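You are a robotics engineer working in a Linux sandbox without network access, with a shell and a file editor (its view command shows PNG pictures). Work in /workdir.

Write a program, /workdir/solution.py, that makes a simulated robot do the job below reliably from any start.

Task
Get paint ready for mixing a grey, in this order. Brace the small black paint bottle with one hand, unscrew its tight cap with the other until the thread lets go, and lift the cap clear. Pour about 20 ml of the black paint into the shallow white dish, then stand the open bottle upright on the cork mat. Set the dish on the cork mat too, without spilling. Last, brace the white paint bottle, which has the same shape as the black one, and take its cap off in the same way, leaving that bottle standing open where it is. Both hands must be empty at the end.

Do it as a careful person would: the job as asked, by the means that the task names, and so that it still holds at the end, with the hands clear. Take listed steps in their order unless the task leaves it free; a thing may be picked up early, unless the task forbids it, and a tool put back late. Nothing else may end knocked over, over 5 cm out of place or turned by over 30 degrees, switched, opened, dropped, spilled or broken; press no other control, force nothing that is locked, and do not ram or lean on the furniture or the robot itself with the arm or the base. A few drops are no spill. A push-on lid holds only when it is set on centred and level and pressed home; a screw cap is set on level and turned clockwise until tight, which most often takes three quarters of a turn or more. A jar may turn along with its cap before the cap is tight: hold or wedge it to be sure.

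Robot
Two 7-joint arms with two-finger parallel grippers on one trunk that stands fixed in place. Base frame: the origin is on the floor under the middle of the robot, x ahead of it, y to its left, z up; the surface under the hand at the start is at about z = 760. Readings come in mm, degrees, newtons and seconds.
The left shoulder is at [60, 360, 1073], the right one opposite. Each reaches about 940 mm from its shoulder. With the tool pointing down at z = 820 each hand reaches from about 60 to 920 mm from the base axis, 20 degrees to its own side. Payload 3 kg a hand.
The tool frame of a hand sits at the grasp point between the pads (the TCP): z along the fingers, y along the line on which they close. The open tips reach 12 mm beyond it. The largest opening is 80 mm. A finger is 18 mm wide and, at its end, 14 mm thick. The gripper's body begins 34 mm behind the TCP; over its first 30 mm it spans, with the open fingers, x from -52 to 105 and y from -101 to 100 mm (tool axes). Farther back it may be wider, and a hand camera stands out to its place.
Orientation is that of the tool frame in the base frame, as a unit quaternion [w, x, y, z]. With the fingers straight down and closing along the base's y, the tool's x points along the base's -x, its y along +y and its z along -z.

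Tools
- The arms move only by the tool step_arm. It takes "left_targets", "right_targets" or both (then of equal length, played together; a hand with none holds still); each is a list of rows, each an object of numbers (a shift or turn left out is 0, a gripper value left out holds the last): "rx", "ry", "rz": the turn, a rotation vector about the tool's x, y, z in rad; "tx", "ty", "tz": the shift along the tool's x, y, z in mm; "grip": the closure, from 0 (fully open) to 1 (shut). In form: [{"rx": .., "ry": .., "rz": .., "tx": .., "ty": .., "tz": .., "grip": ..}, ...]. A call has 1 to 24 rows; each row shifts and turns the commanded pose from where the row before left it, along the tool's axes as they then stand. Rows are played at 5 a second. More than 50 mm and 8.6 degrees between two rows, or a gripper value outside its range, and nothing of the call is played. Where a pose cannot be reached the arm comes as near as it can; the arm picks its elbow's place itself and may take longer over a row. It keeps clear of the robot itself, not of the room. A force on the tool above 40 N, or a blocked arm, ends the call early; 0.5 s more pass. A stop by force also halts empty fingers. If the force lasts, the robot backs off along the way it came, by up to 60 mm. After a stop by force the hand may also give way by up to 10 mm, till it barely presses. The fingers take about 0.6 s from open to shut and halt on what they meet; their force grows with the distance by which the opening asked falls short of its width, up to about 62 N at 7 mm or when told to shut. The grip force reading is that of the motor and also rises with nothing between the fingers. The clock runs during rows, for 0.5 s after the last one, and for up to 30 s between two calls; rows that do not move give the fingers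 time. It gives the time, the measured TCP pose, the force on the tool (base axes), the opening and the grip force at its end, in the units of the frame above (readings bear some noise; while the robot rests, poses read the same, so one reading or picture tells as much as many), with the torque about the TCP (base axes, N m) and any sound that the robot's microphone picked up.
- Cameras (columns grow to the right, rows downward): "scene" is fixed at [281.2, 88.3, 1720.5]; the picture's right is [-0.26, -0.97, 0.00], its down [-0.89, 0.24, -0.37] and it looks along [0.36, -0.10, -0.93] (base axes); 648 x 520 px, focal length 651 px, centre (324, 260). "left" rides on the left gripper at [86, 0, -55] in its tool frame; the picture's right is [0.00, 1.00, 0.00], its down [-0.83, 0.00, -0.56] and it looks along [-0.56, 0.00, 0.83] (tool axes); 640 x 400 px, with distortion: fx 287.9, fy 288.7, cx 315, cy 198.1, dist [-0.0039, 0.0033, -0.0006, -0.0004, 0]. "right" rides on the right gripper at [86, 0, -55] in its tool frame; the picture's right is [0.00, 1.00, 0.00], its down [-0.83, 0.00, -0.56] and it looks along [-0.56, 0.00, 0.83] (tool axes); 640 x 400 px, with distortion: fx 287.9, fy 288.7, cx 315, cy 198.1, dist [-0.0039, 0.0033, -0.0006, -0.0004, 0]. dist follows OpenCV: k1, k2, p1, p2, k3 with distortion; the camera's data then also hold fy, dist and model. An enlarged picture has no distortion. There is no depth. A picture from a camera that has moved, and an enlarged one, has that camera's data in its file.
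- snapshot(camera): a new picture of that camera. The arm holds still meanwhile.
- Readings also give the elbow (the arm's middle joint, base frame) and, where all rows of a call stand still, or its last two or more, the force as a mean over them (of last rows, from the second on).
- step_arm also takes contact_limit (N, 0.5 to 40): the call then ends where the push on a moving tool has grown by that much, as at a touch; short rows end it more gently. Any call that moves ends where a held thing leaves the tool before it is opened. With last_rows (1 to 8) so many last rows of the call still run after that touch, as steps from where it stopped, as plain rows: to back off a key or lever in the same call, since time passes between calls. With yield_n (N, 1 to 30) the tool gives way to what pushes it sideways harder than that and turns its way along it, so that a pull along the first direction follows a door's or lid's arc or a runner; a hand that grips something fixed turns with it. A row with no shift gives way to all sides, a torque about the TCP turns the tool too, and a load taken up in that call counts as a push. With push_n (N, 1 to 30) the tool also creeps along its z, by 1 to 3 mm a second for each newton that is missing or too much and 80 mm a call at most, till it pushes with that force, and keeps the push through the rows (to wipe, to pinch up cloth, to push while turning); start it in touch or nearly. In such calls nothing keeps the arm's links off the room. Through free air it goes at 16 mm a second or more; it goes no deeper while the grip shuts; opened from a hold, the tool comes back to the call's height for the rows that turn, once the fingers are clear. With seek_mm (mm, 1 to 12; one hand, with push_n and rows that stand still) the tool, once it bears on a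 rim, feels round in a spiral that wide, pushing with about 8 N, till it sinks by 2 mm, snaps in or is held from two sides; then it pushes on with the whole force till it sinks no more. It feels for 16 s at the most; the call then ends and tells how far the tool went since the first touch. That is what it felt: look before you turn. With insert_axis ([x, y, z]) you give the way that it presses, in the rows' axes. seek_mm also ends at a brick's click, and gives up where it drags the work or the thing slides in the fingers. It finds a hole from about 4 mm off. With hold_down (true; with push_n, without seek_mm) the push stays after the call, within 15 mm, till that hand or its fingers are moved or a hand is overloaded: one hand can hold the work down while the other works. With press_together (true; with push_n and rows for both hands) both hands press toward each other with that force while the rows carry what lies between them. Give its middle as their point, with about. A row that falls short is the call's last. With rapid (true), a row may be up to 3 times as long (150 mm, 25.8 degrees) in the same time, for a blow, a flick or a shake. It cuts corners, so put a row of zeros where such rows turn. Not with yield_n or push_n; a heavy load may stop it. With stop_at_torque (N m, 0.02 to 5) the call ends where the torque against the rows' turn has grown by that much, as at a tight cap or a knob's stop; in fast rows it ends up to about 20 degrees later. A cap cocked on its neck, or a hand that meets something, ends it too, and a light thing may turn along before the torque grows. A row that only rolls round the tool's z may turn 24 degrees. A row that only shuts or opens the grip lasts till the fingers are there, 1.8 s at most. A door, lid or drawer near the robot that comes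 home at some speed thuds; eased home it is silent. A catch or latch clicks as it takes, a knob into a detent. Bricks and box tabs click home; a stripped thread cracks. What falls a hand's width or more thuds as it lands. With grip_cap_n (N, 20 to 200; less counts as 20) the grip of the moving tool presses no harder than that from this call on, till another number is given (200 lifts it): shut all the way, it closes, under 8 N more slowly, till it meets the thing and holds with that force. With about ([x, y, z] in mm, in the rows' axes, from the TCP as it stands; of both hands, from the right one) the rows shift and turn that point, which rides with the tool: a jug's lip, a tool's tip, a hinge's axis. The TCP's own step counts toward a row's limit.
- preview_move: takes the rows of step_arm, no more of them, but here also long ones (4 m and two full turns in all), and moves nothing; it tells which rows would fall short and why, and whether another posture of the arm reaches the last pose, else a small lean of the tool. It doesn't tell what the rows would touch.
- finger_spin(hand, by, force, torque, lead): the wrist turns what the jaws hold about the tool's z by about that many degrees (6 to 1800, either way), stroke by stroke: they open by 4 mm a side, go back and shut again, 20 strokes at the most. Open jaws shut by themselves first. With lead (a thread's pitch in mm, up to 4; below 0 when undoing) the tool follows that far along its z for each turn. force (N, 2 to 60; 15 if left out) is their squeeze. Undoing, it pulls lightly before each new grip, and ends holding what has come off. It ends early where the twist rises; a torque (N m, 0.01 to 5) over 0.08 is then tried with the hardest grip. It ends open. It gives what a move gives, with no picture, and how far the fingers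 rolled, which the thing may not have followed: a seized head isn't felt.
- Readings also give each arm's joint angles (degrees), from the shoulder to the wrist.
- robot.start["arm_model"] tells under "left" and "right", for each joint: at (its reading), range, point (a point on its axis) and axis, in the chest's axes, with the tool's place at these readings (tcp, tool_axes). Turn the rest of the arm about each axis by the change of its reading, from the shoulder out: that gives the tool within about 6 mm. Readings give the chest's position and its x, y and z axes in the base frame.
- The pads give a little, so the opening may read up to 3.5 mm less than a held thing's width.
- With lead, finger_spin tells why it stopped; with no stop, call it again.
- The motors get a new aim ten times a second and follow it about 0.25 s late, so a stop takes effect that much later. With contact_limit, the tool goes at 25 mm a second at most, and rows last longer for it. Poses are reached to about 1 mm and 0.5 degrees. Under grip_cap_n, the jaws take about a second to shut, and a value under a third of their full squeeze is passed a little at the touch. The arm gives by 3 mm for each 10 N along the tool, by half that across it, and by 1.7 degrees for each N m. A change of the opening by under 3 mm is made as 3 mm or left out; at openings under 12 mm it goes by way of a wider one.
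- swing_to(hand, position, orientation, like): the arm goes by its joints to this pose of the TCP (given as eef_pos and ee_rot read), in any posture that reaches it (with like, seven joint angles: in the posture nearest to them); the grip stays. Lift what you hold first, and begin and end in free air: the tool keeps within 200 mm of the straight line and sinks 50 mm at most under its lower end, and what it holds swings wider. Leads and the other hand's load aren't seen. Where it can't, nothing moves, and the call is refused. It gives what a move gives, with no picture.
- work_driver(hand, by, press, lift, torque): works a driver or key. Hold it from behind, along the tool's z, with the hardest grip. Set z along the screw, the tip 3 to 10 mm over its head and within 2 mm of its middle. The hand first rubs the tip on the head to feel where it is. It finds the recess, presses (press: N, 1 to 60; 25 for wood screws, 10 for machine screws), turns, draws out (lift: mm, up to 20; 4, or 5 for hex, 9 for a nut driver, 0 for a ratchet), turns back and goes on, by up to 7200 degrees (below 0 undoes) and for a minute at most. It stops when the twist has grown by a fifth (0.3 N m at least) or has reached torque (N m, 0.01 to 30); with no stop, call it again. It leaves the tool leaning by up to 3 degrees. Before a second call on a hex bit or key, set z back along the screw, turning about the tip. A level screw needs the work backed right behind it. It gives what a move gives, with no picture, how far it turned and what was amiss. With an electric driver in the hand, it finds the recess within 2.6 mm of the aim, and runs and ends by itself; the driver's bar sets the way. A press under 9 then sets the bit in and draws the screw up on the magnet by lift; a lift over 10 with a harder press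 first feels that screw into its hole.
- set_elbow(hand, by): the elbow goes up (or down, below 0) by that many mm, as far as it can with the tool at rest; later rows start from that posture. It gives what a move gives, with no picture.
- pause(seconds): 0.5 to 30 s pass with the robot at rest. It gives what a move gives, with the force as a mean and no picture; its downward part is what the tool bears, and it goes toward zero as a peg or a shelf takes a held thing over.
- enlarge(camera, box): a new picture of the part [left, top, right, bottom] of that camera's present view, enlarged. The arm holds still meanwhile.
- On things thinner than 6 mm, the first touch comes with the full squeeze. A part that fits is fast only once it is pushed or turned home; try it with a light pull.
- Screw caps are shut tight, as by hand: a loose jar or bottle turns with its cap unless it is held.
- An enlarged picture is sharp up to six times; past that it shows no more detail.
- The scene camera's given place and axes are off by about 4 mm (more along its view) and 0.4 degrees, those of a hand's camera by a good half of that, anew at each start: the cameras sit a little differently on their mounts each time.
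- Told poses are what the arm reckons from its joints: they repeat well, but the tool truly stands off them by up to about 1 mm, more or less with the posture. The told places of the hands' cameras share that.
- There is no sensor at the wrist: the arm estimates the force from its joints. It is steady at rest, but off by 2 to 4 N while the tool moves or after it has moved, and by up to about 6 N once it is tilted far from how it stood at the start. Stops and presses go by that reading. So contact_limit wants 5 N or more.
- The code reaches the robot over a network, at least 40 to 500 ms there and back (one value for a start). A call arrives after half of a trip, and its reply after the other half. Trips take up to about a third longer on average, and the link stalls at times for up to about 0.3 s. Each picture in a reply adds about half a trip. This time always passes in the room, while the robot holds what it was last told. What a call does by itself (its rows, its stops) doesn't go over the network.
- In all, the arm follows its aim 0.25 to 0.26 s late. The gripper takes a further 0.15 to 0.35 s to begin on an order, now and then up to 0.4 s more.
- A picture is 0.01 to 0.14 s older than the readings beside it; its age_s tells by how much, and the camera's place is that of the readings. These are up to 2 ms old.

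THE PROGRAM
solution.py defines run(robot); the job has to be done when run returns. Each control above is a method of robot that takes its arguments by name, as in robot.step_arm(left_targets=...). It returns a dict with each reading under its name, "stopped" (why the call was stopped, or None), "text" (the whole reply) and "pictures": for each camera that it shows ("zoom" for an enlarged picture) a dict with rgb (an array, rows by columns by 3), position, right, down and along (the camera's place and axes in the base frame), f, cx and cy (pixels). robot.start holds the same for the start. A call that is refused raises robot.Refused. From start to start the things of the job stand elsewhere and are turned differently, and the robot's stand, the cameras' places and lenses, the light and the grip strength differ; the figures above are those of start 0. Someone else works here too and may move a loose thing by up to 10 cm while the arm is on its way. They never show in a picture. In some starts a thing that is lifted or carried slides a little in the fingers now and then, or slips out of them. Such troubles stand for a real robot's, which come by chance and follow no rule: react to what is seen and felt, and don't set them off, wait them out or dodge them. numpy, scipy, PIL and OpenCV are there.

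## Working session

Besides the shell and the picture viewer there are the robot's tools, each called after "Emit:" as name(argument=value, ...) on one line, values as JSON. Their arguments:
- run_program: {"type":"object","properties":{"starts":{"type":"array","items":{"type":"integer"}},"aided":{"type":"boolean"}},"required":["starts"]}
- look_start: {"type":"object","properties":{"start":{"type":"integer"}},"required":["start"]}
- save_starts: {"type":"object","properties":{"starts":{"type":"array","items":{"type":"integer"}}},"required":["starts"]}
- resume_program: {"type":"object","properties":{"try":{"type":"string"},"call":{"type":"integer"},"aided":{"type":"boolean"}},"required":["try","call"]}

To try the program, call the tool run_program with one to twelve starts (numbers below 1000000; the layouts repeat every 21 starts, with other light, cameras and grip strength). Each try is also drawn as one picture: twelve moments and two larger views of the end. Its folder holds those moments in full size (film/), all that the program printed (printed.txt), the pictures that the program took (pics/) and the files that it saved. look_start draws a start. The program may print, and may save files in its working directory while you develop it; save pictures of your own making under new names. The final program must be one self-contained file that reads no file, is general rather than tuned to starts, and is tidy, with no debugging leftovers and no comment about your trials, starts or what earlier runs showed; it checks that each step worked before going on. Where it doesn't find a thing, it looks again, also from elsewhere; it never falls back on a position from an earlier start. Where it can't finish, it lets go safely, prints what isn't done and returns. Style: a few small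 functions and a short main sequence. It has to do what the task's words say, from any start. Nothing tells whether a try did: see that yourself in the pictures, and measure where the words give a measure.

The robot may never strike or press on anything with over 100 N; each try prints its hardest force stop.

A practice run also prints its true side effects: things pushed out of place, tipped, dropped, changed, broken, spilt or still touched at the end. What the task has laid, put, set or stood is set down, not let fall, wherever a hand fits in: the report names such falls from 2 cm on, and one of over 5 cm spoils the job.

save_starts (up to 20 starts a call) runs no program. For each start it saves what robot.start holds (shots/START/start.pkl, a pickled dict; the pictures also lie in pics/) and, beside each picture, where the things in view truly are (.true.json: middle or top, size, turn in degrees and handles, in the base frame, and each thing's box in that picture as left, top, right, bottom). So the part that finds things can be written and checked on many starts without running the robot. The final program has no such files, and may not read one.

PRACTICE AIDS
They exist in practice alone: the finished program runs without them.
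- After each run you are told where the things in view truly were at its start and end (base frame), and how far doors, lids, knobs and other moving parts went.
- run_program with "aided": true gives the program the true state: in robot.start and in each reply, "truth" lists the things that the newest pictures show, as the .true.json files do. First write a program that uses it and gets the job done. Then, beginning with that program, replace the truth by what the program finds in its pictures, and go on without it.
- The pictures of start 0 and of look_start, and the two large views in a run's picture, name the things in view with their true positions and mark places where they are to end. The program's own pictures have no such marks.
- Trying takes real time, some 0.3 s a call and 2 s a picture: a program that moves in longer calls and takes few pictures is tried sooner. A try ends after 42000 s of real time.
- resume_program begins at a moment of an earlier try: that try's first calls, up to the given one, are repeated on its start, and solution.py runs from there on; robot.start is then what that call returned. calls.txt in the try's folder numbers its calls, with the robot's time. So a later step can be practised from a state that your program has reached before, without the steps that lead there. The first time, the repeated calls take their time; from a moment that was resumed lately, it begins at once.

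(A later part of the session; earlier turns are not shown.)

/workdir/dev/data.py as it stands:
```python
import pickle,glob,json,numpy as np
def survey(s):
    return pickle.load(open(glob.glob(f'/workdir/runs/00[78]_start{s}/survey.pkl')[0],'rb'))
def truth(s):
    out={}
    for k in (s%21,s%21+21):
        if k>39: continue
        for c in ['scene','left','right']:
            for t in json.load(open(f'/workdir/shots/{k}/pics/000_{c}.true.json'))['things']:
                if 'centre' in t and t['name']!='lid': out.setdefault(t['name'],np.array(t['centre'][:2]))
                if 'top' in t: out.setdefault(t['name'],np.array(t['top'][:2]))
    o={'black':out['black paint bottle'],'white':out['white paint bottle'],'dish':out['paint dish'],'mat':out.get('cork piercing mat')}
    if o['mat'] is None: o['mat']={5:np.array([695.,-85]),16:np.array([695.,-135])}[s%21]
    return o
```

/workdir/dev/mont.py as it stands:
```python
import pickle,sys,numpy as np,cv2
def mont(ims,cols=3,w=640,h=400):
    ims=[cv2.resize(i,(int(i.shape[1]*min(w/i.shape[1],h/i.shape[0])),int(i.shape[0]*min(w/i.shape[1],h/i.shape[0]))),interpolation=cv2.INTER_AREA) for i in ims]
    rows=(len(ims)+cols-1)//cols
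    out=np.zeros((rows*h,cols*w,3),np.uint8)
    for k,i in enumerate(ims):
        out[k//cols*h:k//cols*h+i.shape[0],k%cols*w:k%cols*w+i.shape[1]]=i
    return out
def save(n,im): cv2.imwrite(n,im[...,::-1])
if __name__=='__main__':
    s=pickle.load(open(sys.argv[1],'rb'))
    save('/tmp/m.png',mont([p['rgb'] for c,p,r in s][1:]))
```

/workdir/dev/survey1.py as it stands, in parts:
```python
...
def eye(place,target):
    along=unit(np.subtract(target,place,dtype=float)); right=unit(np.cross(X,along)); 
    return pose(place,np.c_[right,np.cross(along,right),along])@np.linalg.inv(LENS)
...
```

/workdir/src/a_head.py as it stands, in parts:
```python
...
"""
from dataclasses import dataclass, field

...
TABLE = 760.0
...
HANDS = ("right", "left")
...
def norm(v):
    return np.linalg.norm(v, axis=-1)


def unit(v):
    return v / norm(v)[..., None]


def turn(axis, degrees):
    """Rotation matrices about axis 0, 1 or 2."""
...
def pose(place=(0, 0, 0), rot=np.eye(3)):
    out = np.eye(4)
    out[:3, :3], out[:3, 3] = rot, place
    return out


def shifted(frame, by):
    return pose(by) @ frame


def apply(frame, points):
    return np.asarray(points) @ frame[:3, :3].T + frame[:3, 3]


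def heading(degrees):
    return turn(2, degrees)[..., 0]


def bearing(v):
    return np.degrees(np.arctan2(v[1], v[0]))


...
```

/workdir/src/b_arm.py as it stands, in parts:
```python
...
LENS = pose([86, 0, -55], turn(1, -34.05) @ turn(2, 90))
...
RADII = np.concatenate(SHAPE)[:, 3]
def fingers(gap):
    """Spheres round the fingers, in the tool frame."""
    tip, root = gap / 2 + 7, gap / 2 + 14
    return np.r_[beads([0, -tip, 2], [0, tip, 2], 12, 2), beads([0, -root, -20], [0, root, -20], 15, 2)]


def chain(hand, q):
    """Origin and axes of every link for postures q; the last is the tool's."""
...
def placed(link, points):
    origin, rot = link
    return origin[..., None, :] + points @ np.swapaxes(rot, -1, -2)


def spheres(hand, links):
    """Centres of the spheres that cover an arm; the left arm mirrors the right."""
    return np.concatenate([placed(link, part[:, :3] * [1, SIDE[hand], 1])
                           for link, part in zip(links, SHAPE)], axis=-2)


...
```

View /tmp/m.png

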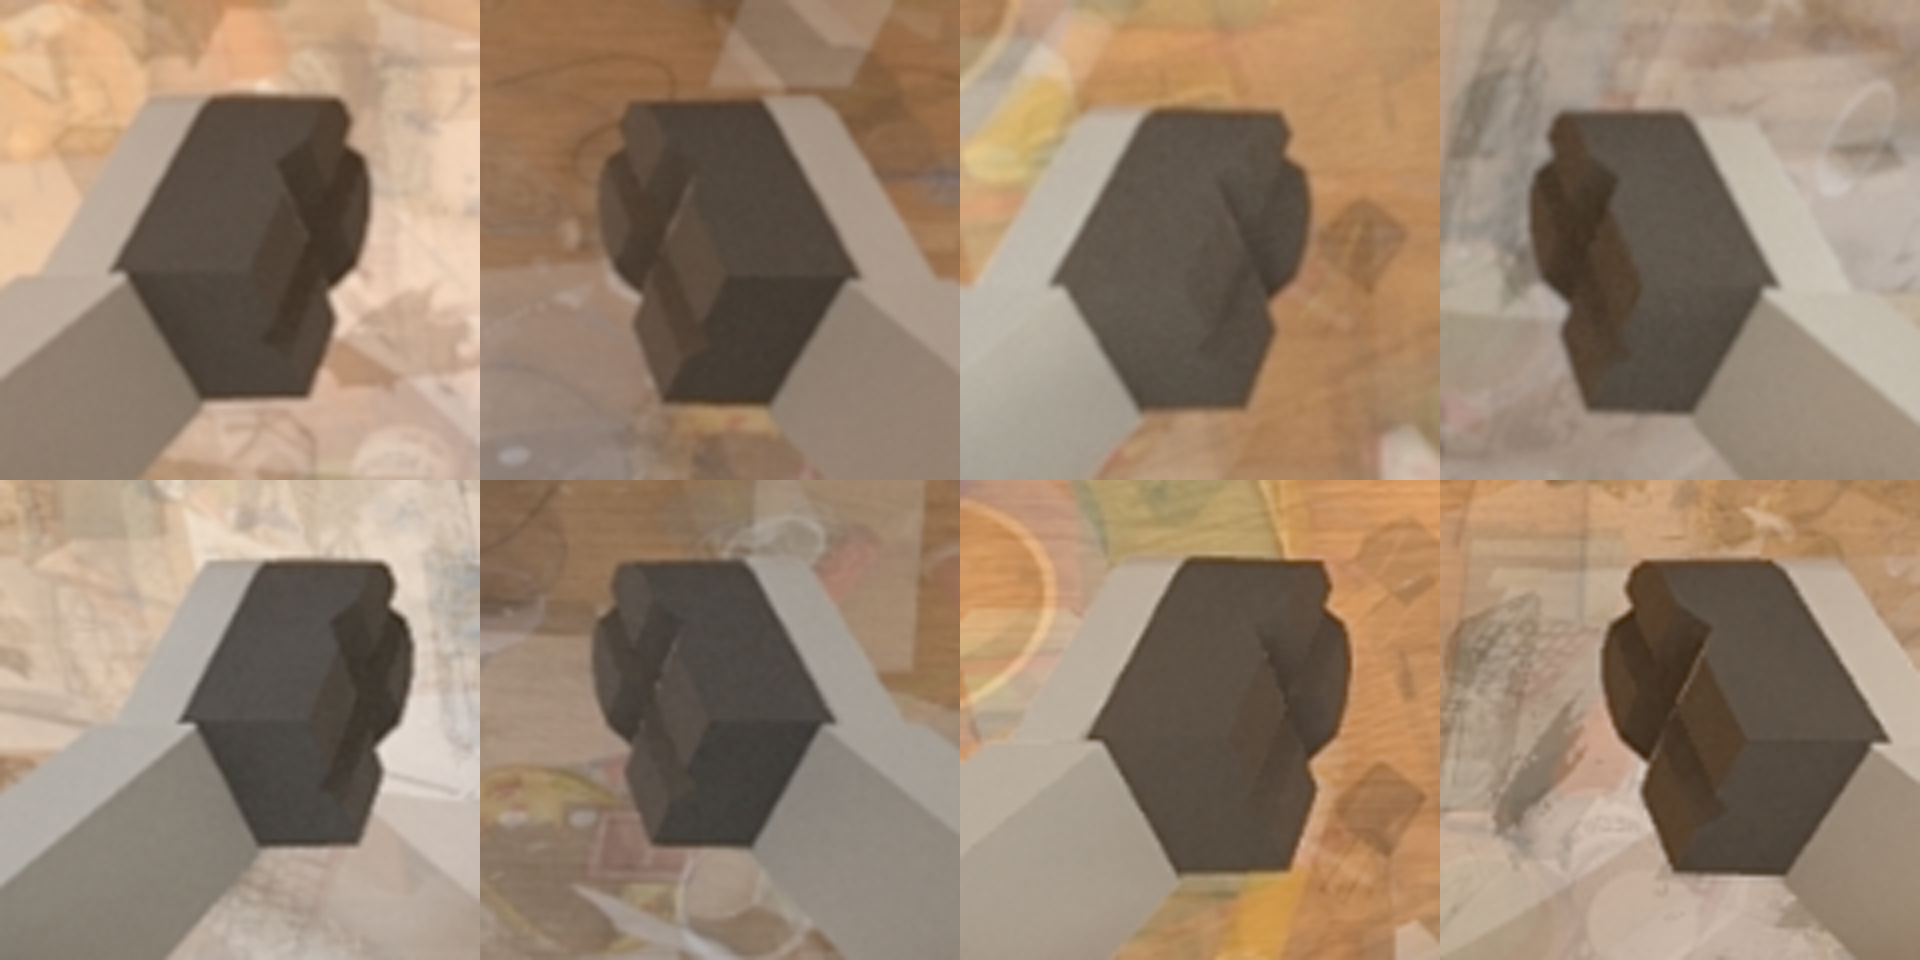

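```bash
cd /workdir; cat > src/c_see.py <<'E'


# ---------------------------------------------------------------- pictures

def grid(*ranges):
    return np.stack(np.meshgrid(*ranges, indexing="ij"), -1)


def ring(radius, height, count=48):
    return radius * heading(np.arange(count) * 360 / count) + height * Z


def lathe(*profile):
    """Points on circles (radius, height) round the z axis."""
    return np.concatenate([ring(radius, height) for radius, height in profile])


def box(xs, ys, zs):
    return grid(xs, ys, zs).reshape(-1, 3).astype(float)


def mean(values, axis, least=1):
    """Mean of what is not NaN; NaN where fewer than `least` values are there."""
    count = np.isfinite(values).sum(axis)
    return np.where(count >= least, np.nansum(values, axis) / np.maximum(count, 1), np.nan)


class View:
    """A picture with its camera. Whatever the spheres in `cover` hide reads as NaN."""

    def __init__(self, picture, error=np.zeros(3), cover=np.zeros((0, 4))):
        self.axes = np.array([picture[key] for key in ("right", "down", "along")], float)
        self.place = picture["position"] + error @ self.axes
        self.focal = np.array([picture["f"], picture.get("fy", picture["f"])])
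        self.centre = np.array([picture["cx"], picture["cy"]]) - 0.5
        self.rgb = picture["rgb"].astype(np.float32)
        if picture.get("dist") is not None:
            lens = np.r_[np.c_[np.diag(self.focal), self.centre], [Z]]
            self.rgb = cv2.undistort(self.rgb, lens, np.array(picture["dist"], float))
        red, green, blue = np.moveaxis(np.log(cv2.GaussianBlur(self.rgb, (0, 0), 0.8) + 6), -1, 0)
        self.tone = np.dstack([red - blue, green - blue - 0.55 * (red - blue), green])
        hidden = self.covered(cover)
        self.rgb[hidden] = self.tone[hidden] = np.nan

    def covered(self, cover):
        rows, columns = self.rgb.shape[:2]
        pixels = grid(np.arange(2, rows, 4), np.arange(2, columns, 4))[..., ::-1]
        rays = unit(np.dstack([(pixels - self.centre) / self.focal, np.ones(pixels.shape[:2])])) @ self.axes
        centres, radii = cover[:, :3] - self.place, cover[:, 3] + 5
        outside = norm(centres) > radii + 5
        hit = (rays @ centres[outside].T > np.sqrt(norm(centres[outside]) ** 2 - radii[outside] ** 2)).any(-1)
        hidden = cv2.resize(hit.astype(np.uint8), (columns, rows), interpolation=cv2.INTER_NEAREST) > 0
        hidden[:3] = hidden[-3:] = hidden[:, :3] = hidden[:, -3:] = True
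        return hidden

    def project(self, points):
        local = (points - self.place) @ self.axes.T
        return self.centre + self.focal * local[..., :2] / np.maximum(local[..., 2:], 1e-3)

    def read(self, image, pixels):
        flat = np.clip(pixels, -9, 9999).astype(np.float32).reshape(-1, 2)
        padded = np.resize(flat, (len(flat) // 1024 + 1, 1024, 2))
        values = cv2.remap(image, padded, None, cv2.INTER_LINEAR, borderValue=(np.nan,) * 3)
        return values.reshape((-1,) + image.shape[2:])[:len(flat)].reshape(pixels.shape[:-1] + image.shape[2:])

    def tones(self, points):
        """Redness, yellowness and brightness where the points appear."""
        return self.read(self.tone, self.project(points))

    def outline(self, part, count=60):
        """Points round the silhouette of a convex part, and their normals in the picture."""
        pixels = self.project(part)
        hull = cv2.convexHull(pixels.astype(np.float32), returnPoints=False)[:, 0]
        hull = np.r_[hull, hull[0]]
        sides = np.diff(pixels[hull], axis=0)
        length = np.r_[0, np.cumsum(norm(sides))]
        at = (np.arange(count) + 0.5) * length[-1] / count
        along = unit(sides[np.searchsorted(length, at) - 1])
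        return np.stack([np.interp(at, length, c) for c in part[hull].T], 1), along[:, ::-1] * [1, -1]


def fit(views, parts, moves, reach):
    """The amounts of `moves` (points -> their shift per mm) that lay the parts' outlines on edges."""
    across, edges, rates = np.arange(-30, 30.1, 0.5), [], []
    for view, part in product(views, parts):
        if ((part - view.place) @ view.axes[2]).min() > 20:
            points, normals = view.outline(part)
            pixels = view.project(points)
            profile = view.read(view.rgb, pixels[:, None] + across[:, None] * normals[:, None])
            slope = np.gradient(profile, axis=1)
            edge = np.sqrt(norm(slope - 0.7 * slope.mean(-1, keepdims=True)))
            edges.append(np.nan_to_num(edge - mean(edge, 1)[:, None]))
            rates.append(np.stack([((view.project(points + move(points)) - pixels) * normals).sum(1)
                                   for move in moves]))
    edges, rates, best = np.concatenate(edges), np.concatenate(rates, 1), np.zeros(len(moves))
    rows = np.arange(len(edges))
    for span, count in ((reach, 17), (reach / 8, 7), (reach / 32, 7)):
        tried = best + grid(*[np.linspace(-span, span, count)] * len(moves)).reshape(-1, len(moves))
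        low, part = np.divmod(np.clip(2 * tried @ rates + 60, 0, 119.9), 1)
        low = low.astype(int)
        score = (edges[rows, low] * (1 - part) + edges[rows, low + 1] * part).sum(1)
        best = tried[(score - 1e-3 * norm(tried)).argmax()]
    return best


def slides(directions):
    return [lambda points, way=way: way for way in directions]


PADS = [box((-9, 9), (side * 41.5, side * 50), (-12, 12)) for side in (1, -1)]


def mount_error(pictures):
    """How far a hand's camera sits from its told place, judged by its own open finger pads."""
    views = []
    for picture in pictures:
        views.append(View(picture))
        views[-1].place, views[-1].axes = LENS[:3, 3], LENS[:3, :3].T
    shift = np.zeros(3)
    for reach in (8, 2):
        shift += fit(views, [pad + shift for pad in PADS], slides(np.eye(3)), reach)
    return -shift @ LENS[:3, :3]
E
sed -i 's/^from dataclasses import dataclass, field/from dataclasses import dataclass, field\nfrom itertools import product/' src/a_head.py
cat > dev/lib.py <<'E'
import glob,sys
for f in sorted(glob.glob('/workdir/src/*.py')): exec(compile(open(f).read(),f,'exec'))
from data import *
from mont import mont,save
E
cd dev; cat > t5.py <<'E'
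from lib import *
import time
E=[];ims=[]
t=time.time()
for s in range(21):
    sv=survey(s)
    for c in HANDS:
        ps=[p for cc,p,r in sv if cc==c]
        e=mount_error(ps); e1=[mount_error([p]) for p in ps] if s<6 else [e]
        E.append(LENS[:3,:3]@e)
        if s<6: print(s,c,E[-1].round(1),np.std(e1,0).round(2))
        if s in(0,5):
            v=View(ps[1]); v.place=LENS[:3,3]+E[-1]; v.axes=LENS[:3,:3].T
            im=cv2.resize(np.nan_to_num((v.rgb/255)**0.6*255).astype(np.uint8),None,fx=4,fy=4,interpolation=cv2.INTER_CUBIC)
            for pad in PADS:
                for u in v.project(v.outline(pad)[0]): cv2.circle(im,tuple(((u+0.5)*4).astype(int).tolist()),2,(0,255,0),-1)
            ims+=[im[1040:1520,440:920],im[1040:1520,1600:2080]]
E=np.array(E);print(E.mean(0),E.std(0),abs(E).max(0),time.time()-t)
save('/tmp/m.png',mont(ims,4,400,400))
E
python t5.py
```

```text
0 right [-1.7  4.2 -2.9] [1.25 3.09 1.71]
0 left [-5.7 -2.8 -1.9] [2.1  0.2  0.08]
1 right [-4.3  1.8 -4.7] [1.22 2.01 1.82]
1 left [-2.5  2.7 -4.4] [0.94 1.69 2.21]
2 right [-0.2  0.1  3.2] [2.06 0.66 0.98]
2 left [-2.1 -0.9  3. ] [1.99 1.69 3.75]
3 right [-1.6  0.8 -7.6] [1.03 2.81 3.6 ]
3 left [ 1.  -2.2 -4. ] [0.07 0.84 1.5 ]
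4 right [ 0.2 -2.1  0.9] [0.04 1.86 2.83]
4 left [-1.8 -3.9 -0.2] [2.38 2.1  3.43]
5 right [-5.3 -3.2 -2.8] [0.03 2.36 3.58]
5 left [ 2.1 -1.3 -8.8] [1.04 1.61 2.11]
[-1.24652778 -0.57242063 -2.8343254 ] [2.40498131 1.91350584 3.78735788] [5.70833333 4.875      8.79166667] 9.976992845535278
```

View /tmp/m.png

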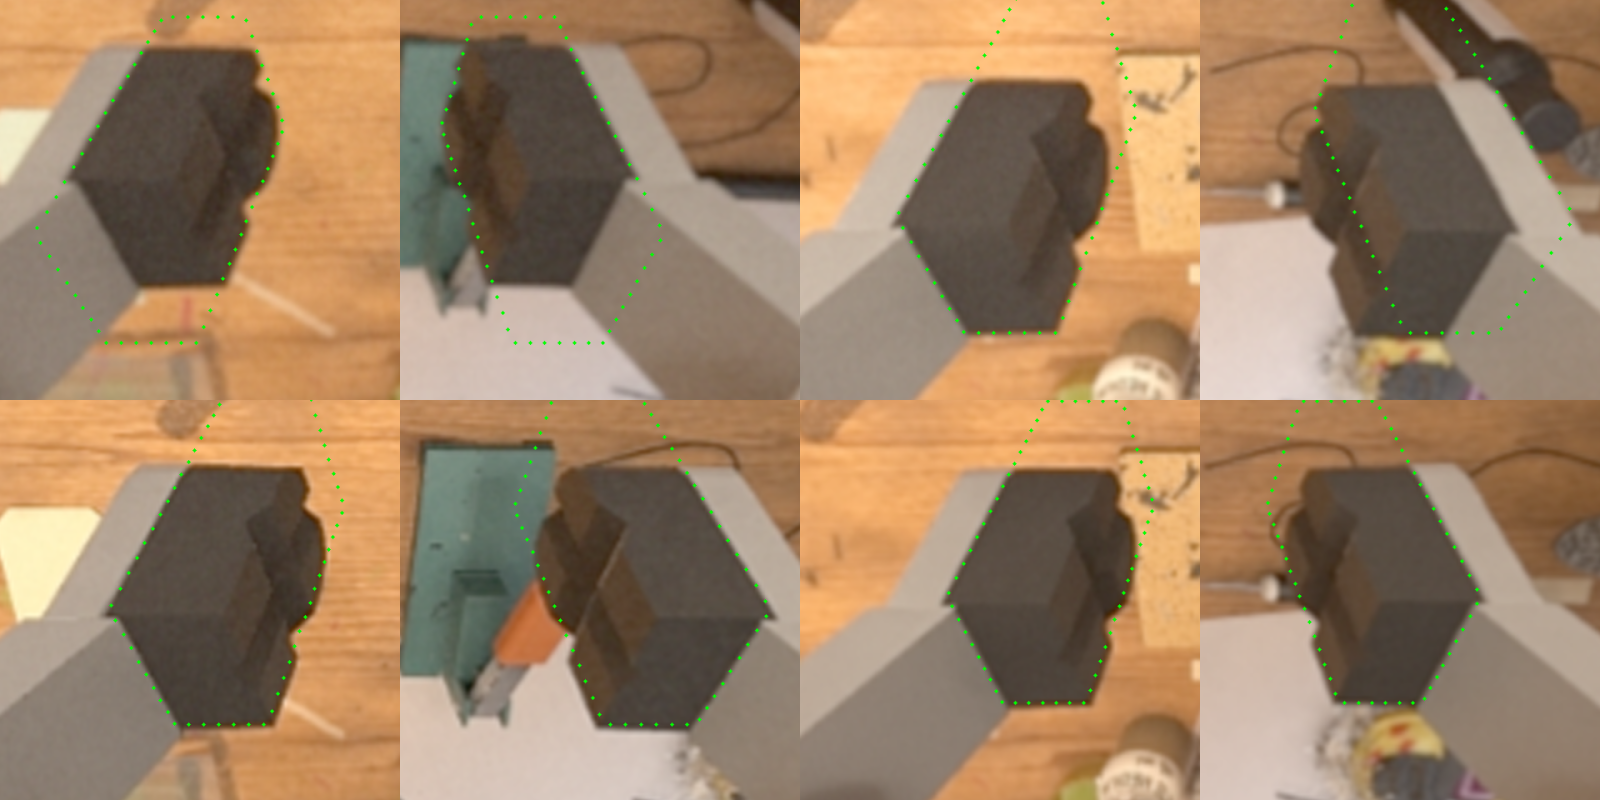

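```bash
cd /workdir/dev; cat > t6.py <<'E'
import lib
from lib import *
P=dict(x0=-8.7,x1=8.7,y0=41.3,y1=49,z0=-8.5,z1=8.5)
pics=[[p for cc,p,r in survey(s) if cc==c] for s in range(21) for c in HANDS]
def pads(P): return [box((P['x0'],P['x1']), (side * P['y0'], side * P['y1']), (P['z0'],P['z1'])) for side in (1, -1)]
for it in range(4):
    lib.PADS[:]=pads(P)
    E=np.array([LENS[:3,:3]@mount_error(ps) for ps in pics]); print(E.mean(0).round(2),E.std(0).round(2))
    m=E.mean(0)*[1,0,1]
    views=[]
    for ps,e in zip(pics,E):
        v=View(ps[1]); v.place=LENS[:3,3]+e-m; v.axes=LENS[:3,:3].T; views.append(v)
    for k in('x0','x1'): P[k]-=m[0]
    for k in('z0','z1'): P[k]-=m[2]
    ymid=(P['y0']+P['y1'])/2
    mv=[lambda p:(np.sign(p[:,1])*np.clip((abs(p[:,1])-P['y0'])/(P['y1']-P['y0']),0,1))[:,None]*Y, lambda p:((p[:,2]-P['z0'])/(P['z1']-P['z0']))[:,None]*Z, lambda p:((p[:,0]-P['x0'])/(P['x1']-P['x0']))[:,None]*X]
    d=fit(views[::3],pads(P),mv,1.5); P['y1']+=d[0];P['z1']+=d[1];P['x1']+=d[2]
    print({k:round(v,2) for k,v in P.items()})
lib.PADS[:]=pads(P)
print(np.array([np.std([mount_error([p]) for p in ps],0) for ps in pics[:8]]).round(2))
ims=[]
for v in views[:4]:
    im=cv2.resize(np.nan_to_num((v.rgb/255)**0.6*255).astype(np.uint8),None,fx=4,fy=4,interpolation=cv2.INTER_CUBIC)
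    for pad in PADS:
        for u in v.project(v.outline(pad)[0]): cv2.circle(im,tuple(((u+0.5)*4).astype(int).tolist()),2,(0,255,0),-1)
    ims+=[im[1040:1520,440:920],im[1040:1520,1600:2080]]
save('/tmp/m.png',mont(ims,4,300,300))
E
python t6.py
```

```text
[-1.67 -0.84 -2.38] [2.94 2.06 2.3 ]
{'x0': np.float64(-7.03), 'x1': np.float64(10.13), 'y0': 41.3, 'y1': np.float64(49.17), 'z0': np.float64(-6.12), 'z1': np.float64(11.21)}
[ 1.64 -0.87 -0.76] [3.09 1.7  2.33]
{'x0': np.float64(-8.67), 'x1': np.float64(8.73), 'y0': 41.3, 'y1': np.float64(49.17), 'z0': np.float64(-5.36), 'z1': np.float64(11.77)}
[-0.36 -0.62  0.12] [3.3  1.91 2.3 ]
{'x0': np.float64(-8.31), 'x1': np.float64(9.34), 'y0': 41.3, 'y1': np.float64(49.17), 'z0': np.float64(-5.48), 'z1': np.float64(11.98)}
[-0.68 -0.64 -0.04] [2.55 1.67 2.24]
{'x0': np.float64(-7.64), 'x1': np.float64(10.34), 'y0': 41.3, 'y1': np.float64(49.14), 'z0': np.float64(-5.44), 'z1': np.float64(13.05)}
[[0.04 0.06 0.04]
 [0.01 0.08 0.04]
 [1.19 0.88 2.04]
 [0.02 0.04 0.03]
 [2.13 0.74 4.56]
 [1.06 0.87 1.77]
 [0.04 0.14 0.06]
 [0.04 0.04 0.07]]
```

View /tmp/m.png

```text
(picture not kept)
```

```bash
cd /workdir/dev; sed -i 's/^P=dict.*/P=dict(x0=-9,x1=9,y0=41.3,y1=49.2,z0=-7.5,z1=7.7)/; s/round(v,2) for/round(float(v),2) for/; s/range(4):/range(3):/' t6.py; python t6.py
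```

```text
[-0.4  -0.51 -2.36] [1.96 1.69 2.12]
{'x0': -8.6, 'x1': 10.06, 'y0': 41.3, 'y1': 48.98, 'z0': -5.14, 'z1': 8.82}
[-0.34 -0.35  0.17] [2.09 1.69 2.08]
{'x0': -8.26, 'x1': 10.39, 'y0': 41.3, 'y1': 48.98, 'z0': -5.32, 'z1': 8.65}
[ 0.1  -0.4  -0.06] [2.01 1.57 2.16]
{'x0': -8.36, 'x1': 10.29, 'y0': 41.3, 'y1': 48.98, 'z0': -5.25, 'z1': 8.71}
[[0.04 0.06 0.06]
 [1.   0.74 1.65]
 [1.04 0.68 1.73]
 [0.   0.07 0.04]
 [1.07 0.69 1.74]
 [0.04 0.04 0.07]
 [1.06 0.78 1.73]
 [0.   0.03 0.02]]
```

View /tmp/m.png

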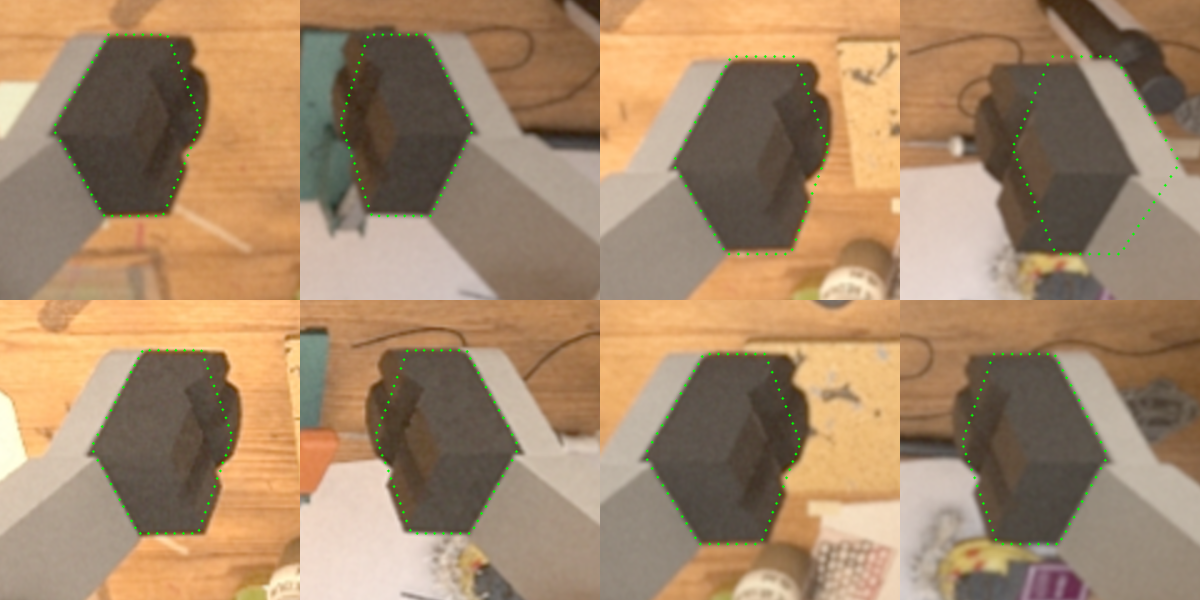

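```bash
cd /workdir; python - <<'E'
s=open('src/c_see.py').read()
s=s.replace('''def fit(views, parts, moves, reach):
''','''def any_edge(slope):
    return np.sqrt(norm(slope - 0.7 * slope.mean(-1, keepdims=True)))


def dark_inside(slope):
    return np.sqrt(np.maximum(slope.mean(-1), 0))


def fit(views, parts, moves, reach, strength=any_edge):
''')
s=s.replace('''            slope = np.gradient(profile, axis=1)
            edge = np.sqrt(norm(slope - 0.7 * slope.mean(-1, keepdims=True)))
''','''            edge = strength(np.gradient(profile, axis=1))
''')
s=s.replace("slides(np.eye(3)), reach)","slides(np.eye(3)), reach, dark_inside)")
open('src/c_see.py','w').write(s)
E
cd dev; sed -i 's/^P=dict.*/P=dict(x0=-8.5,x1=10,y0=39.5,y1=49,z0=-5.3,z1=8.7)/; s/pads(P),mv,1.5)/pads(P),mv,1.5,dark_inside)/' t6.py; python t6.py
```

```text
[-0.05 -0.27 -0.22] [1.79 1.57 2.04]
{'x0': -8.45, 'x1': 10.05, 'y0': 39.5, 'y1': 49.0, 'z0': -5.08, 'z1': 8.92}
[ 0.01 -0.27  0.  ] [1.78 1.58 2.03]
{'x0': -8.46, 'x1': 10.04, 'y0': 39.5, 'y1': 49.0, 'z0': -5.08, 'z1': 8.92}
[ 0.   -0.27  0.  ] [1.78 1.58 2.03]
{'x0': -8.46, 'x1': 10.04, 'y0': 39.5, 'y1': 49.0, 'z0': -5.08, 'z1': 8.92}
[[0.04 0.04 0.09]
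 [0.06 0.03 0.03]
 [0.04 0.02 0.05]
 [0.05 0.03 0.05]
 [0.08 0.07 0.09]
 [0.06 0.02 0.08]
 [0.04 0.05 0.1 ]
 [0.07 0.05 0.05]]
```

```bash
cd /workdir; sed -i 's/^PADS = .*/PADS = [box((-8.5, 10), (side * 39.5, side * 49), (-5.1, 8.9)) for side in (1, -1)]/' src/c_see.py
cat > src/d_things.py <<'E'


# ---------------------------------------------------------------- the things of the job

class Thing:
    """Something that stands on the bench; `frame` sits under its middle."""
    radius = height = 0.0
    parts = ()
    yaws = (0,)

    def __init__(self, name, shade=1):
        self.name, self.shade, self.frame = name, shade, None

    @property
    def place(self):
        return self.frame[:3, 3]

    def contrast(self, view, places, yaw):
        """Tones inside less those outside, at pairs of points across the outline."""
        away = turn(2, bearing((places - view.place).T))
        inner, outer = (view.tones(placed((places, away), points)) for points in (self.inner, self.outer))
        return inner - outer

    def likeness(self, view, places, yaw):
        """From 0 to 1: paler than the wood all round, and lighter or darker on top."""
        contrast = self.contrast(view, places, yaw)
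        pale = mean(np.clip(-contrast[..., 0] / 0.25, 0, 1), 1, least=0.6 * len(self.inner))
        top = mean(contrast[:, self.top, 2], 1)
        return pale * np.clip(self.shade * top / 0.25, 0, 1)

    def search(self, views, xs, ys, step):
        """The best frame on a grid and how well the views agree on it."""
        level = TABLE if self.frame is None else self.place[2]
        places = box(np.arange(*xs, step), np.arange(*ys, step), level)
        seen = np.array([[self.likeness(view, places, yaw) for view in views] for yaw in self.yaws])
        score = np.nansum(seen, 1) / (np.isfinite(seen).sum(1) + 0.25)
        yaw, best = np.unravel_index(score.argmax(), score.shape)
        return pose(places[best], turn(2, self.yaws[yaw])), score[yaw, best]

    def settle(self, views, frame, reaches=(8, 2)):
        """The frame near this one at which the outline lies on the pictures' edges."""
        for reach in reaches:
            moves = slides([X, Y]) + [lambda points: np.cross(Z, points - frame[:3, 3]) / 100] * (len(self.yaws) > 1)
            x, y, *twist = fit(views, [apply(frame, part) for part in self.parts], moves, reach)
            frame = shifted(frame, [x, y, 0]) @ pose(rot=turn(2, np.degrees(sum(twist) / 100)))
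        return frame


class Bottle(Thing):
    radius, height = 17.5, 100.0
    body = lathe((17.5, 0), (17.5, 72), (13, 81))
    parts = (body, lathe((12, 84), (12, 100)))
    open_parts = (body, lathe((9.5, 84), (9.5, 96)))
    inner = np.r_[box(0, (-5, 5), (15, 35, 55, 72, 94)), [[4, 0, 96], [-10, 0, 10]]]
    outer = np.r_[box(0, (-25, 25), (15, 35, 55, 72, 94)), [[26, 0, 100], [-28, 0, 0]]]
    top = [4, 9, 10]


class Dish(Thing):
    radius, height = 46.0, 25.0
    parts = (lathe((36, 0), (45.5, 25)),)
    inner = ring(41, 23, 12)
    outer = ring(53, 12.5, 12) + ring(12.5, 0, 12)[:, :1] * Z
    top = slice(None)


class Mat(Thing):
    half, height = np.array([57.5, 100]), 8.0
    parts = (box((-57.5, 57.5), (-100, 100), 8),)
    yaws = range(-90, 90, 10)
    border = np.r_[box((-1, 1), (-0.8, -0.4, 0, 0.4, 0.8), 0), box((-0.7, 0, 0.7), (-1, 1), 0)]
    inner, outer = border * [49, 91, 0] + 8 * Z, border * [68, 111, 0]

    def likeness(self, view, places, yaw):
        """From 0 to 1: cork inside the outline and none outside."""
        inner, outer = (view.read(view.cork, view.project(places[:, None] + points @ turn(2, yaw).T))
                        for points in (self.inner, self.outer))
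        return mean(inner * (1 - outer), 1, least=8)
E
python - <<'E'
s=open('/workdir/src/c_see.py').read()
s=s.replace('''        self.rgb[hidden] = self.tone[hidden] = np.nan
''','''        self.rgb[hidden] = self.tone[hidden] = np.nan
        self.wood = self.cork = None

    def bench_tone(self):
        """The usual tone of the bench in front of the robot."""
        return np.nanmedian(self.tones(box(range(460, 660, 10), range(-400, 400, 10), TABLE)), 0)

    def sort(self, bench):
        """Mark the pixels that show bare wood and those that show cork."""
        red, yellow, _ = np.moveaxis(self.tone - bench, -1, 0)
        warm = np.where(np.isnan(red), np.nan, np.abs(red) < 0.36).astype(np.float32)
        self.wood = warm * (np.abs(yellow) < 0.05)
        self.cork = warm * (np.abs(yellow - 0.1) < 0.055)
''')
open('/workdir/src/c_see.py','w').write(s)
E
cd dev; cat >> lib.py <<'E'
def cover_of(r):
    out=[]
    for h in HANDS:
        links=chain(h,r[h+'_joint angles']); f=fingers(r[h+'_finger_gap'])
        out+=[np.c_[spheres(h,links),RADII],np.c_[placed(links[-1],f[:,:3]),f[:,3]]]
    return np.concatenate(out)
def views_of(s):
    sv=survey(s)
    err={c:mount_error([p for cc,p,r in sv if cc==c]) for c in HANDS}; err['scene']=np.zeros(3)
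    vs=[(c,View(p,err[c],cover_of(r))) for c,p,r in sv]
    for c in err:
        b=np.nanmedian([v.bench_tone() for cc,v in vs if cc==c],0)
        for cc,v in vs:
            if cc==c: v.sort(b); v.cam=c
    return [v for c,v in vs]
E
cat > t7.py <<'E'
from lib import *
import time,warnings
warnings.simplefilter('ignore')
for s in range(21):
    vs=views_of(s); tr=truth(s); t=time.time(); row=[]
    for th in [Bottle('black',-1),Bottle('white'),Dish('dish'),Mat('mat')]:
        step=12 if th.name=='mat' else 5
        f,sc=th.search(vs,(320,900),(-550,550),step)
        g=th.settle([v for v in vs if v.cam!='scene'],f)
        each=[th.likeness(v,g[None,:3,3],bearing(g[:,0]))[0] for v in vs]
        # second best
        places=box(np.arange(320,900,step),np.arange(-550,550,step),TABLE); places=places[norm(places-g[:3,3])>(60 if th.name=='mat' else 25)]
        seen=np.array([th.likeness(v,places,0) for v in vs]); s2=(np.nansum(seen,0)/(np.isfinite(seen).sum(0)+0.25)).max()
        row.append('%s %4.1f %4.1f s%.2f/%.2f m%.2f'%(th.name[0],*(g[:2,3]-tr[th.name]),sc,s2,np.nanmin(each))+(' y%.1f'%bearing(g[:,0]) if th.name=='mat' else ''))
    print(s,' | '.join(row))
print(time.time()-t)
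E
python t7.py
```

```text
0 b -1.1  1.2 s0.85/0.54 m0.62 | w -1.0 -0.8 s0.95/0.51 m0.76 | d -1.7  1.0 s0.92/0.53 m0.20 | m -1.6 -0.6 s0.76/0.43 m0.53 y0.0
1 b  1.7 -1.5 s0.93/0.61 m0.79 | w  1.4 -1.2 s0.97/0.48 m0.95 | d  1.8 -1.3 s0.97/0.54 m1.00 | m  1.8 -1.3 s0.77/0.47 m0.53 y0.1
2 b  1.0  0.4 s0.84/0.53 m0.00 | w  1.4  0.7 s0.97/0.64 m1.00 | d  1.7  1.1 s0.96/0.61 m0.98 | m  1.9  0.7 s0.80/0.46 m0.58 y0.1
3 b -1.6  2.4 s0.81/0.53 m0.00 | w -0.3 -0.2 s0.97/0.52 m0.94 | d -1.8  1.7 s0.95/0.55 m0.95 | m -1.7 -0.1 s0.73/0.40 m0.39 y0.3
4 b -0.4 -0.3 s0.78/0.51 m0.00 | w -0.6 -2.6 s0.95/0.46 m0.92 | d -0.3 -1.2 s0.97/0.50 m1.00 | m -0.4 -1.4 s0.80/0.49 m0.68 y0.0
5 b  0.7 -0.2 s0.83/0.65 m0.21 | w  0.6 -0.1 s0.94/0.48 m0.94 | d -0.3 -0.8 s0.93/0.65 m0.67 | m  0.3 -0.2 s0.72/0.45 m0.62 y0.2
6 b -1.6 -1.2 s0.91/0.62 m0.87 | w -0.2  0.0 s0.97/0.47 m0.94 | d -0.6 -0.2 s0.97/0.53 m1.00 | m -1.2  0.0 s0.81/0.40 m0.62 y0.2
7 b 417.7 75.9 s0.61/0.57 m0.00 | w  0.3  0.1 s0.89/0.41 m0.20 | d -0.4 -0.7 s0.78/0.52 m0.00 | m  0.2 -0.2 s0.73/0.37 m0.42 y-0.2
8 b  0.5  1.8 s0.78/0.55 m0.00 | w  0.3  0.2 s0.96/0.54 m0.99 | d  0.1  1.8 s0.97/0.58 m0.91 | m -0.4  1.0 s0.81/0.45 m0.68 y0.2
9 b -0.7 -0.5 s0.75/0.59 m0.00 | w -2.2  0.7 s0.95/0.49 m0.91 | d -1.3  0.2 s0.93/0.69 m0.80 | m -1.8 -0.2 s0.71/0.39 m0.70 y0.0
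10 b -1.8 -1.2 s0.83/0.63 m0.00 | w -1.1 -1.2 s0.97/0.62 m0.97 | d -1.7  0.0 s0.97/0.55 m1.00 | m -1.6 -0.7 s0.84/0.46 m0.60 y0.3
11 b -0.8  0.2 s0.84/0.53 m0.00 | w -0.7  0.3 s0.86/0.59 m0.71 | d -1.2 -0.2 s0.90/0.56 m0.76 | m -0.3  0.3 s0.79/0.41 m0.61 y0.0
12 b -1.2 -0.1 s0.94/0.59 m0.91 | w -1.0  0.2 s0.95/0.46 m0.89 | d -1.3  0.4 s0.97/0.58 m0.88 | m -0.6  0.5 s0.75/0.42 m0.59 y0.0
13 b -1.6  1.2 s0.88/0.56 m0.13 | w -1.5 -0.3 s0.96/0.47 m0.97 | d -1.2  0.1 s0.96/0.50 m0.92 | m -1.7  0.8 s0.72/0.41 m0.56 y0.1
14 b -2.8  1.0 s0.79/0.55 m0.58 | w -1.0 -0.6 s0.97/0.54 m0.94 | d -1.9  0.8 s0.98/0.63 m1.00 | m -2.0 -0.3 s0.81/0.41 m0.66 y0.4
15 b -0.1  2.8 s0.87/0.53 m0.63 | w -0.6 -0.8 s0.95/0.50 m1.00 | d -0.1  2.7 s0.96/0.64 m0.94 | m -1.2 -0.6 s0.79/0.40 m0.63 y-0.2
16 b -0.7 -0.1 s0.93/0.57 m0.70 | w -0.5  0.2 s0.97/0.63 m1.00 | d -0.7  0.4 s0.97/0.59 m0.80 | m -0.5  0.2 s0.85/0.44 m0.69 y0.0
17 b -0.2 -0.2 s0.96/0.67 m0.52 | w -2.8 -0.8 s0.96/0.46 m0.94 | d -0.3 -0.7 s0.97/0.52 m1.00 | m  0.6 -1.8 s0.80/0.38 m0.66 y0.3
18 b -0.9 -1.1 s0.76/0.57 m0.24 | w -0.2 -1.4 s0.94/0.50 m0.63 | d -0.1 -1.6 s0.85/0.62 m0.00 | m -0.4 -1.6 s0.75/0.35 m0.57 y0.1
19 b -0.2  0.4 s0.91/0.56 m0.66 | w -1.3 -0.3 s0.96/0.53 m0.94 | d  0.9  0.3 s0.95/0.48 m0.87 | m -2.1  0.4 s0.78/0.42 m0.63 y0.0
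20 b  0.3 -1.5 s0.89/0.60 m0.09 | w  0.8 -2.7 s0.95/0.46 m0.94 | d  0.7 -2.9 s0.97/0.49 m0.81 | m  0.8 -2.2 s0.74/0.41 m0.56 y0.2
5.445568561553955
```

```bash
cd /workdir/dev; cat > t8.py <<'E'
from lib import *
import warnings
warnings.simplefilter('ignore')
ims=[]
for s in range(21):
    vs=views_of(s); tr=truth(s)
    for th in [Bottle('black',-1),Bottle('white'),Dish('dish')]:
        g=th.settle([v for v in vs if v.cam!='scene'],pose([*tr[th.name],TABLE]))
        for v in vs:
            if v.cam=='scene':
                d=fit([v],[apply(g,p) for p in th.parts],slides([X,Y]),20); p=g[:3,3]+[*d,0]
            else: p=g[:3,3]
            l=th.likeness(v,p[None],0)[0]
            if l<0.7:
                u=v.project(p+Z*th.height/2).astype(int); r=int(v.focal[0]*75/norm(p-v.place))+8
                im=cv2.getRectSubPix(np.nan_to_num(v.rgb).astype(np.uint8),(2*r,2*r),tuple(map(float,u)))
                im=cv2.resize(im,(160,160)); c=th.contrast(v,p[None],0)[0]
                cv2.putText(im,'%d %s %.2f'%(s,v.cam[0],l),(2,14),0,0.5,(0,255,0)); cv2.putText(im,'top %.2f'%mean(c[th.top,2],0),(2,154),0,0.5,(0,255,0))
                ims.append(im)
print(len(ims)); save('/tmp/m.png',mont(ims[:48],12,160,160))
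E
python t8.py
```

```text
38
```

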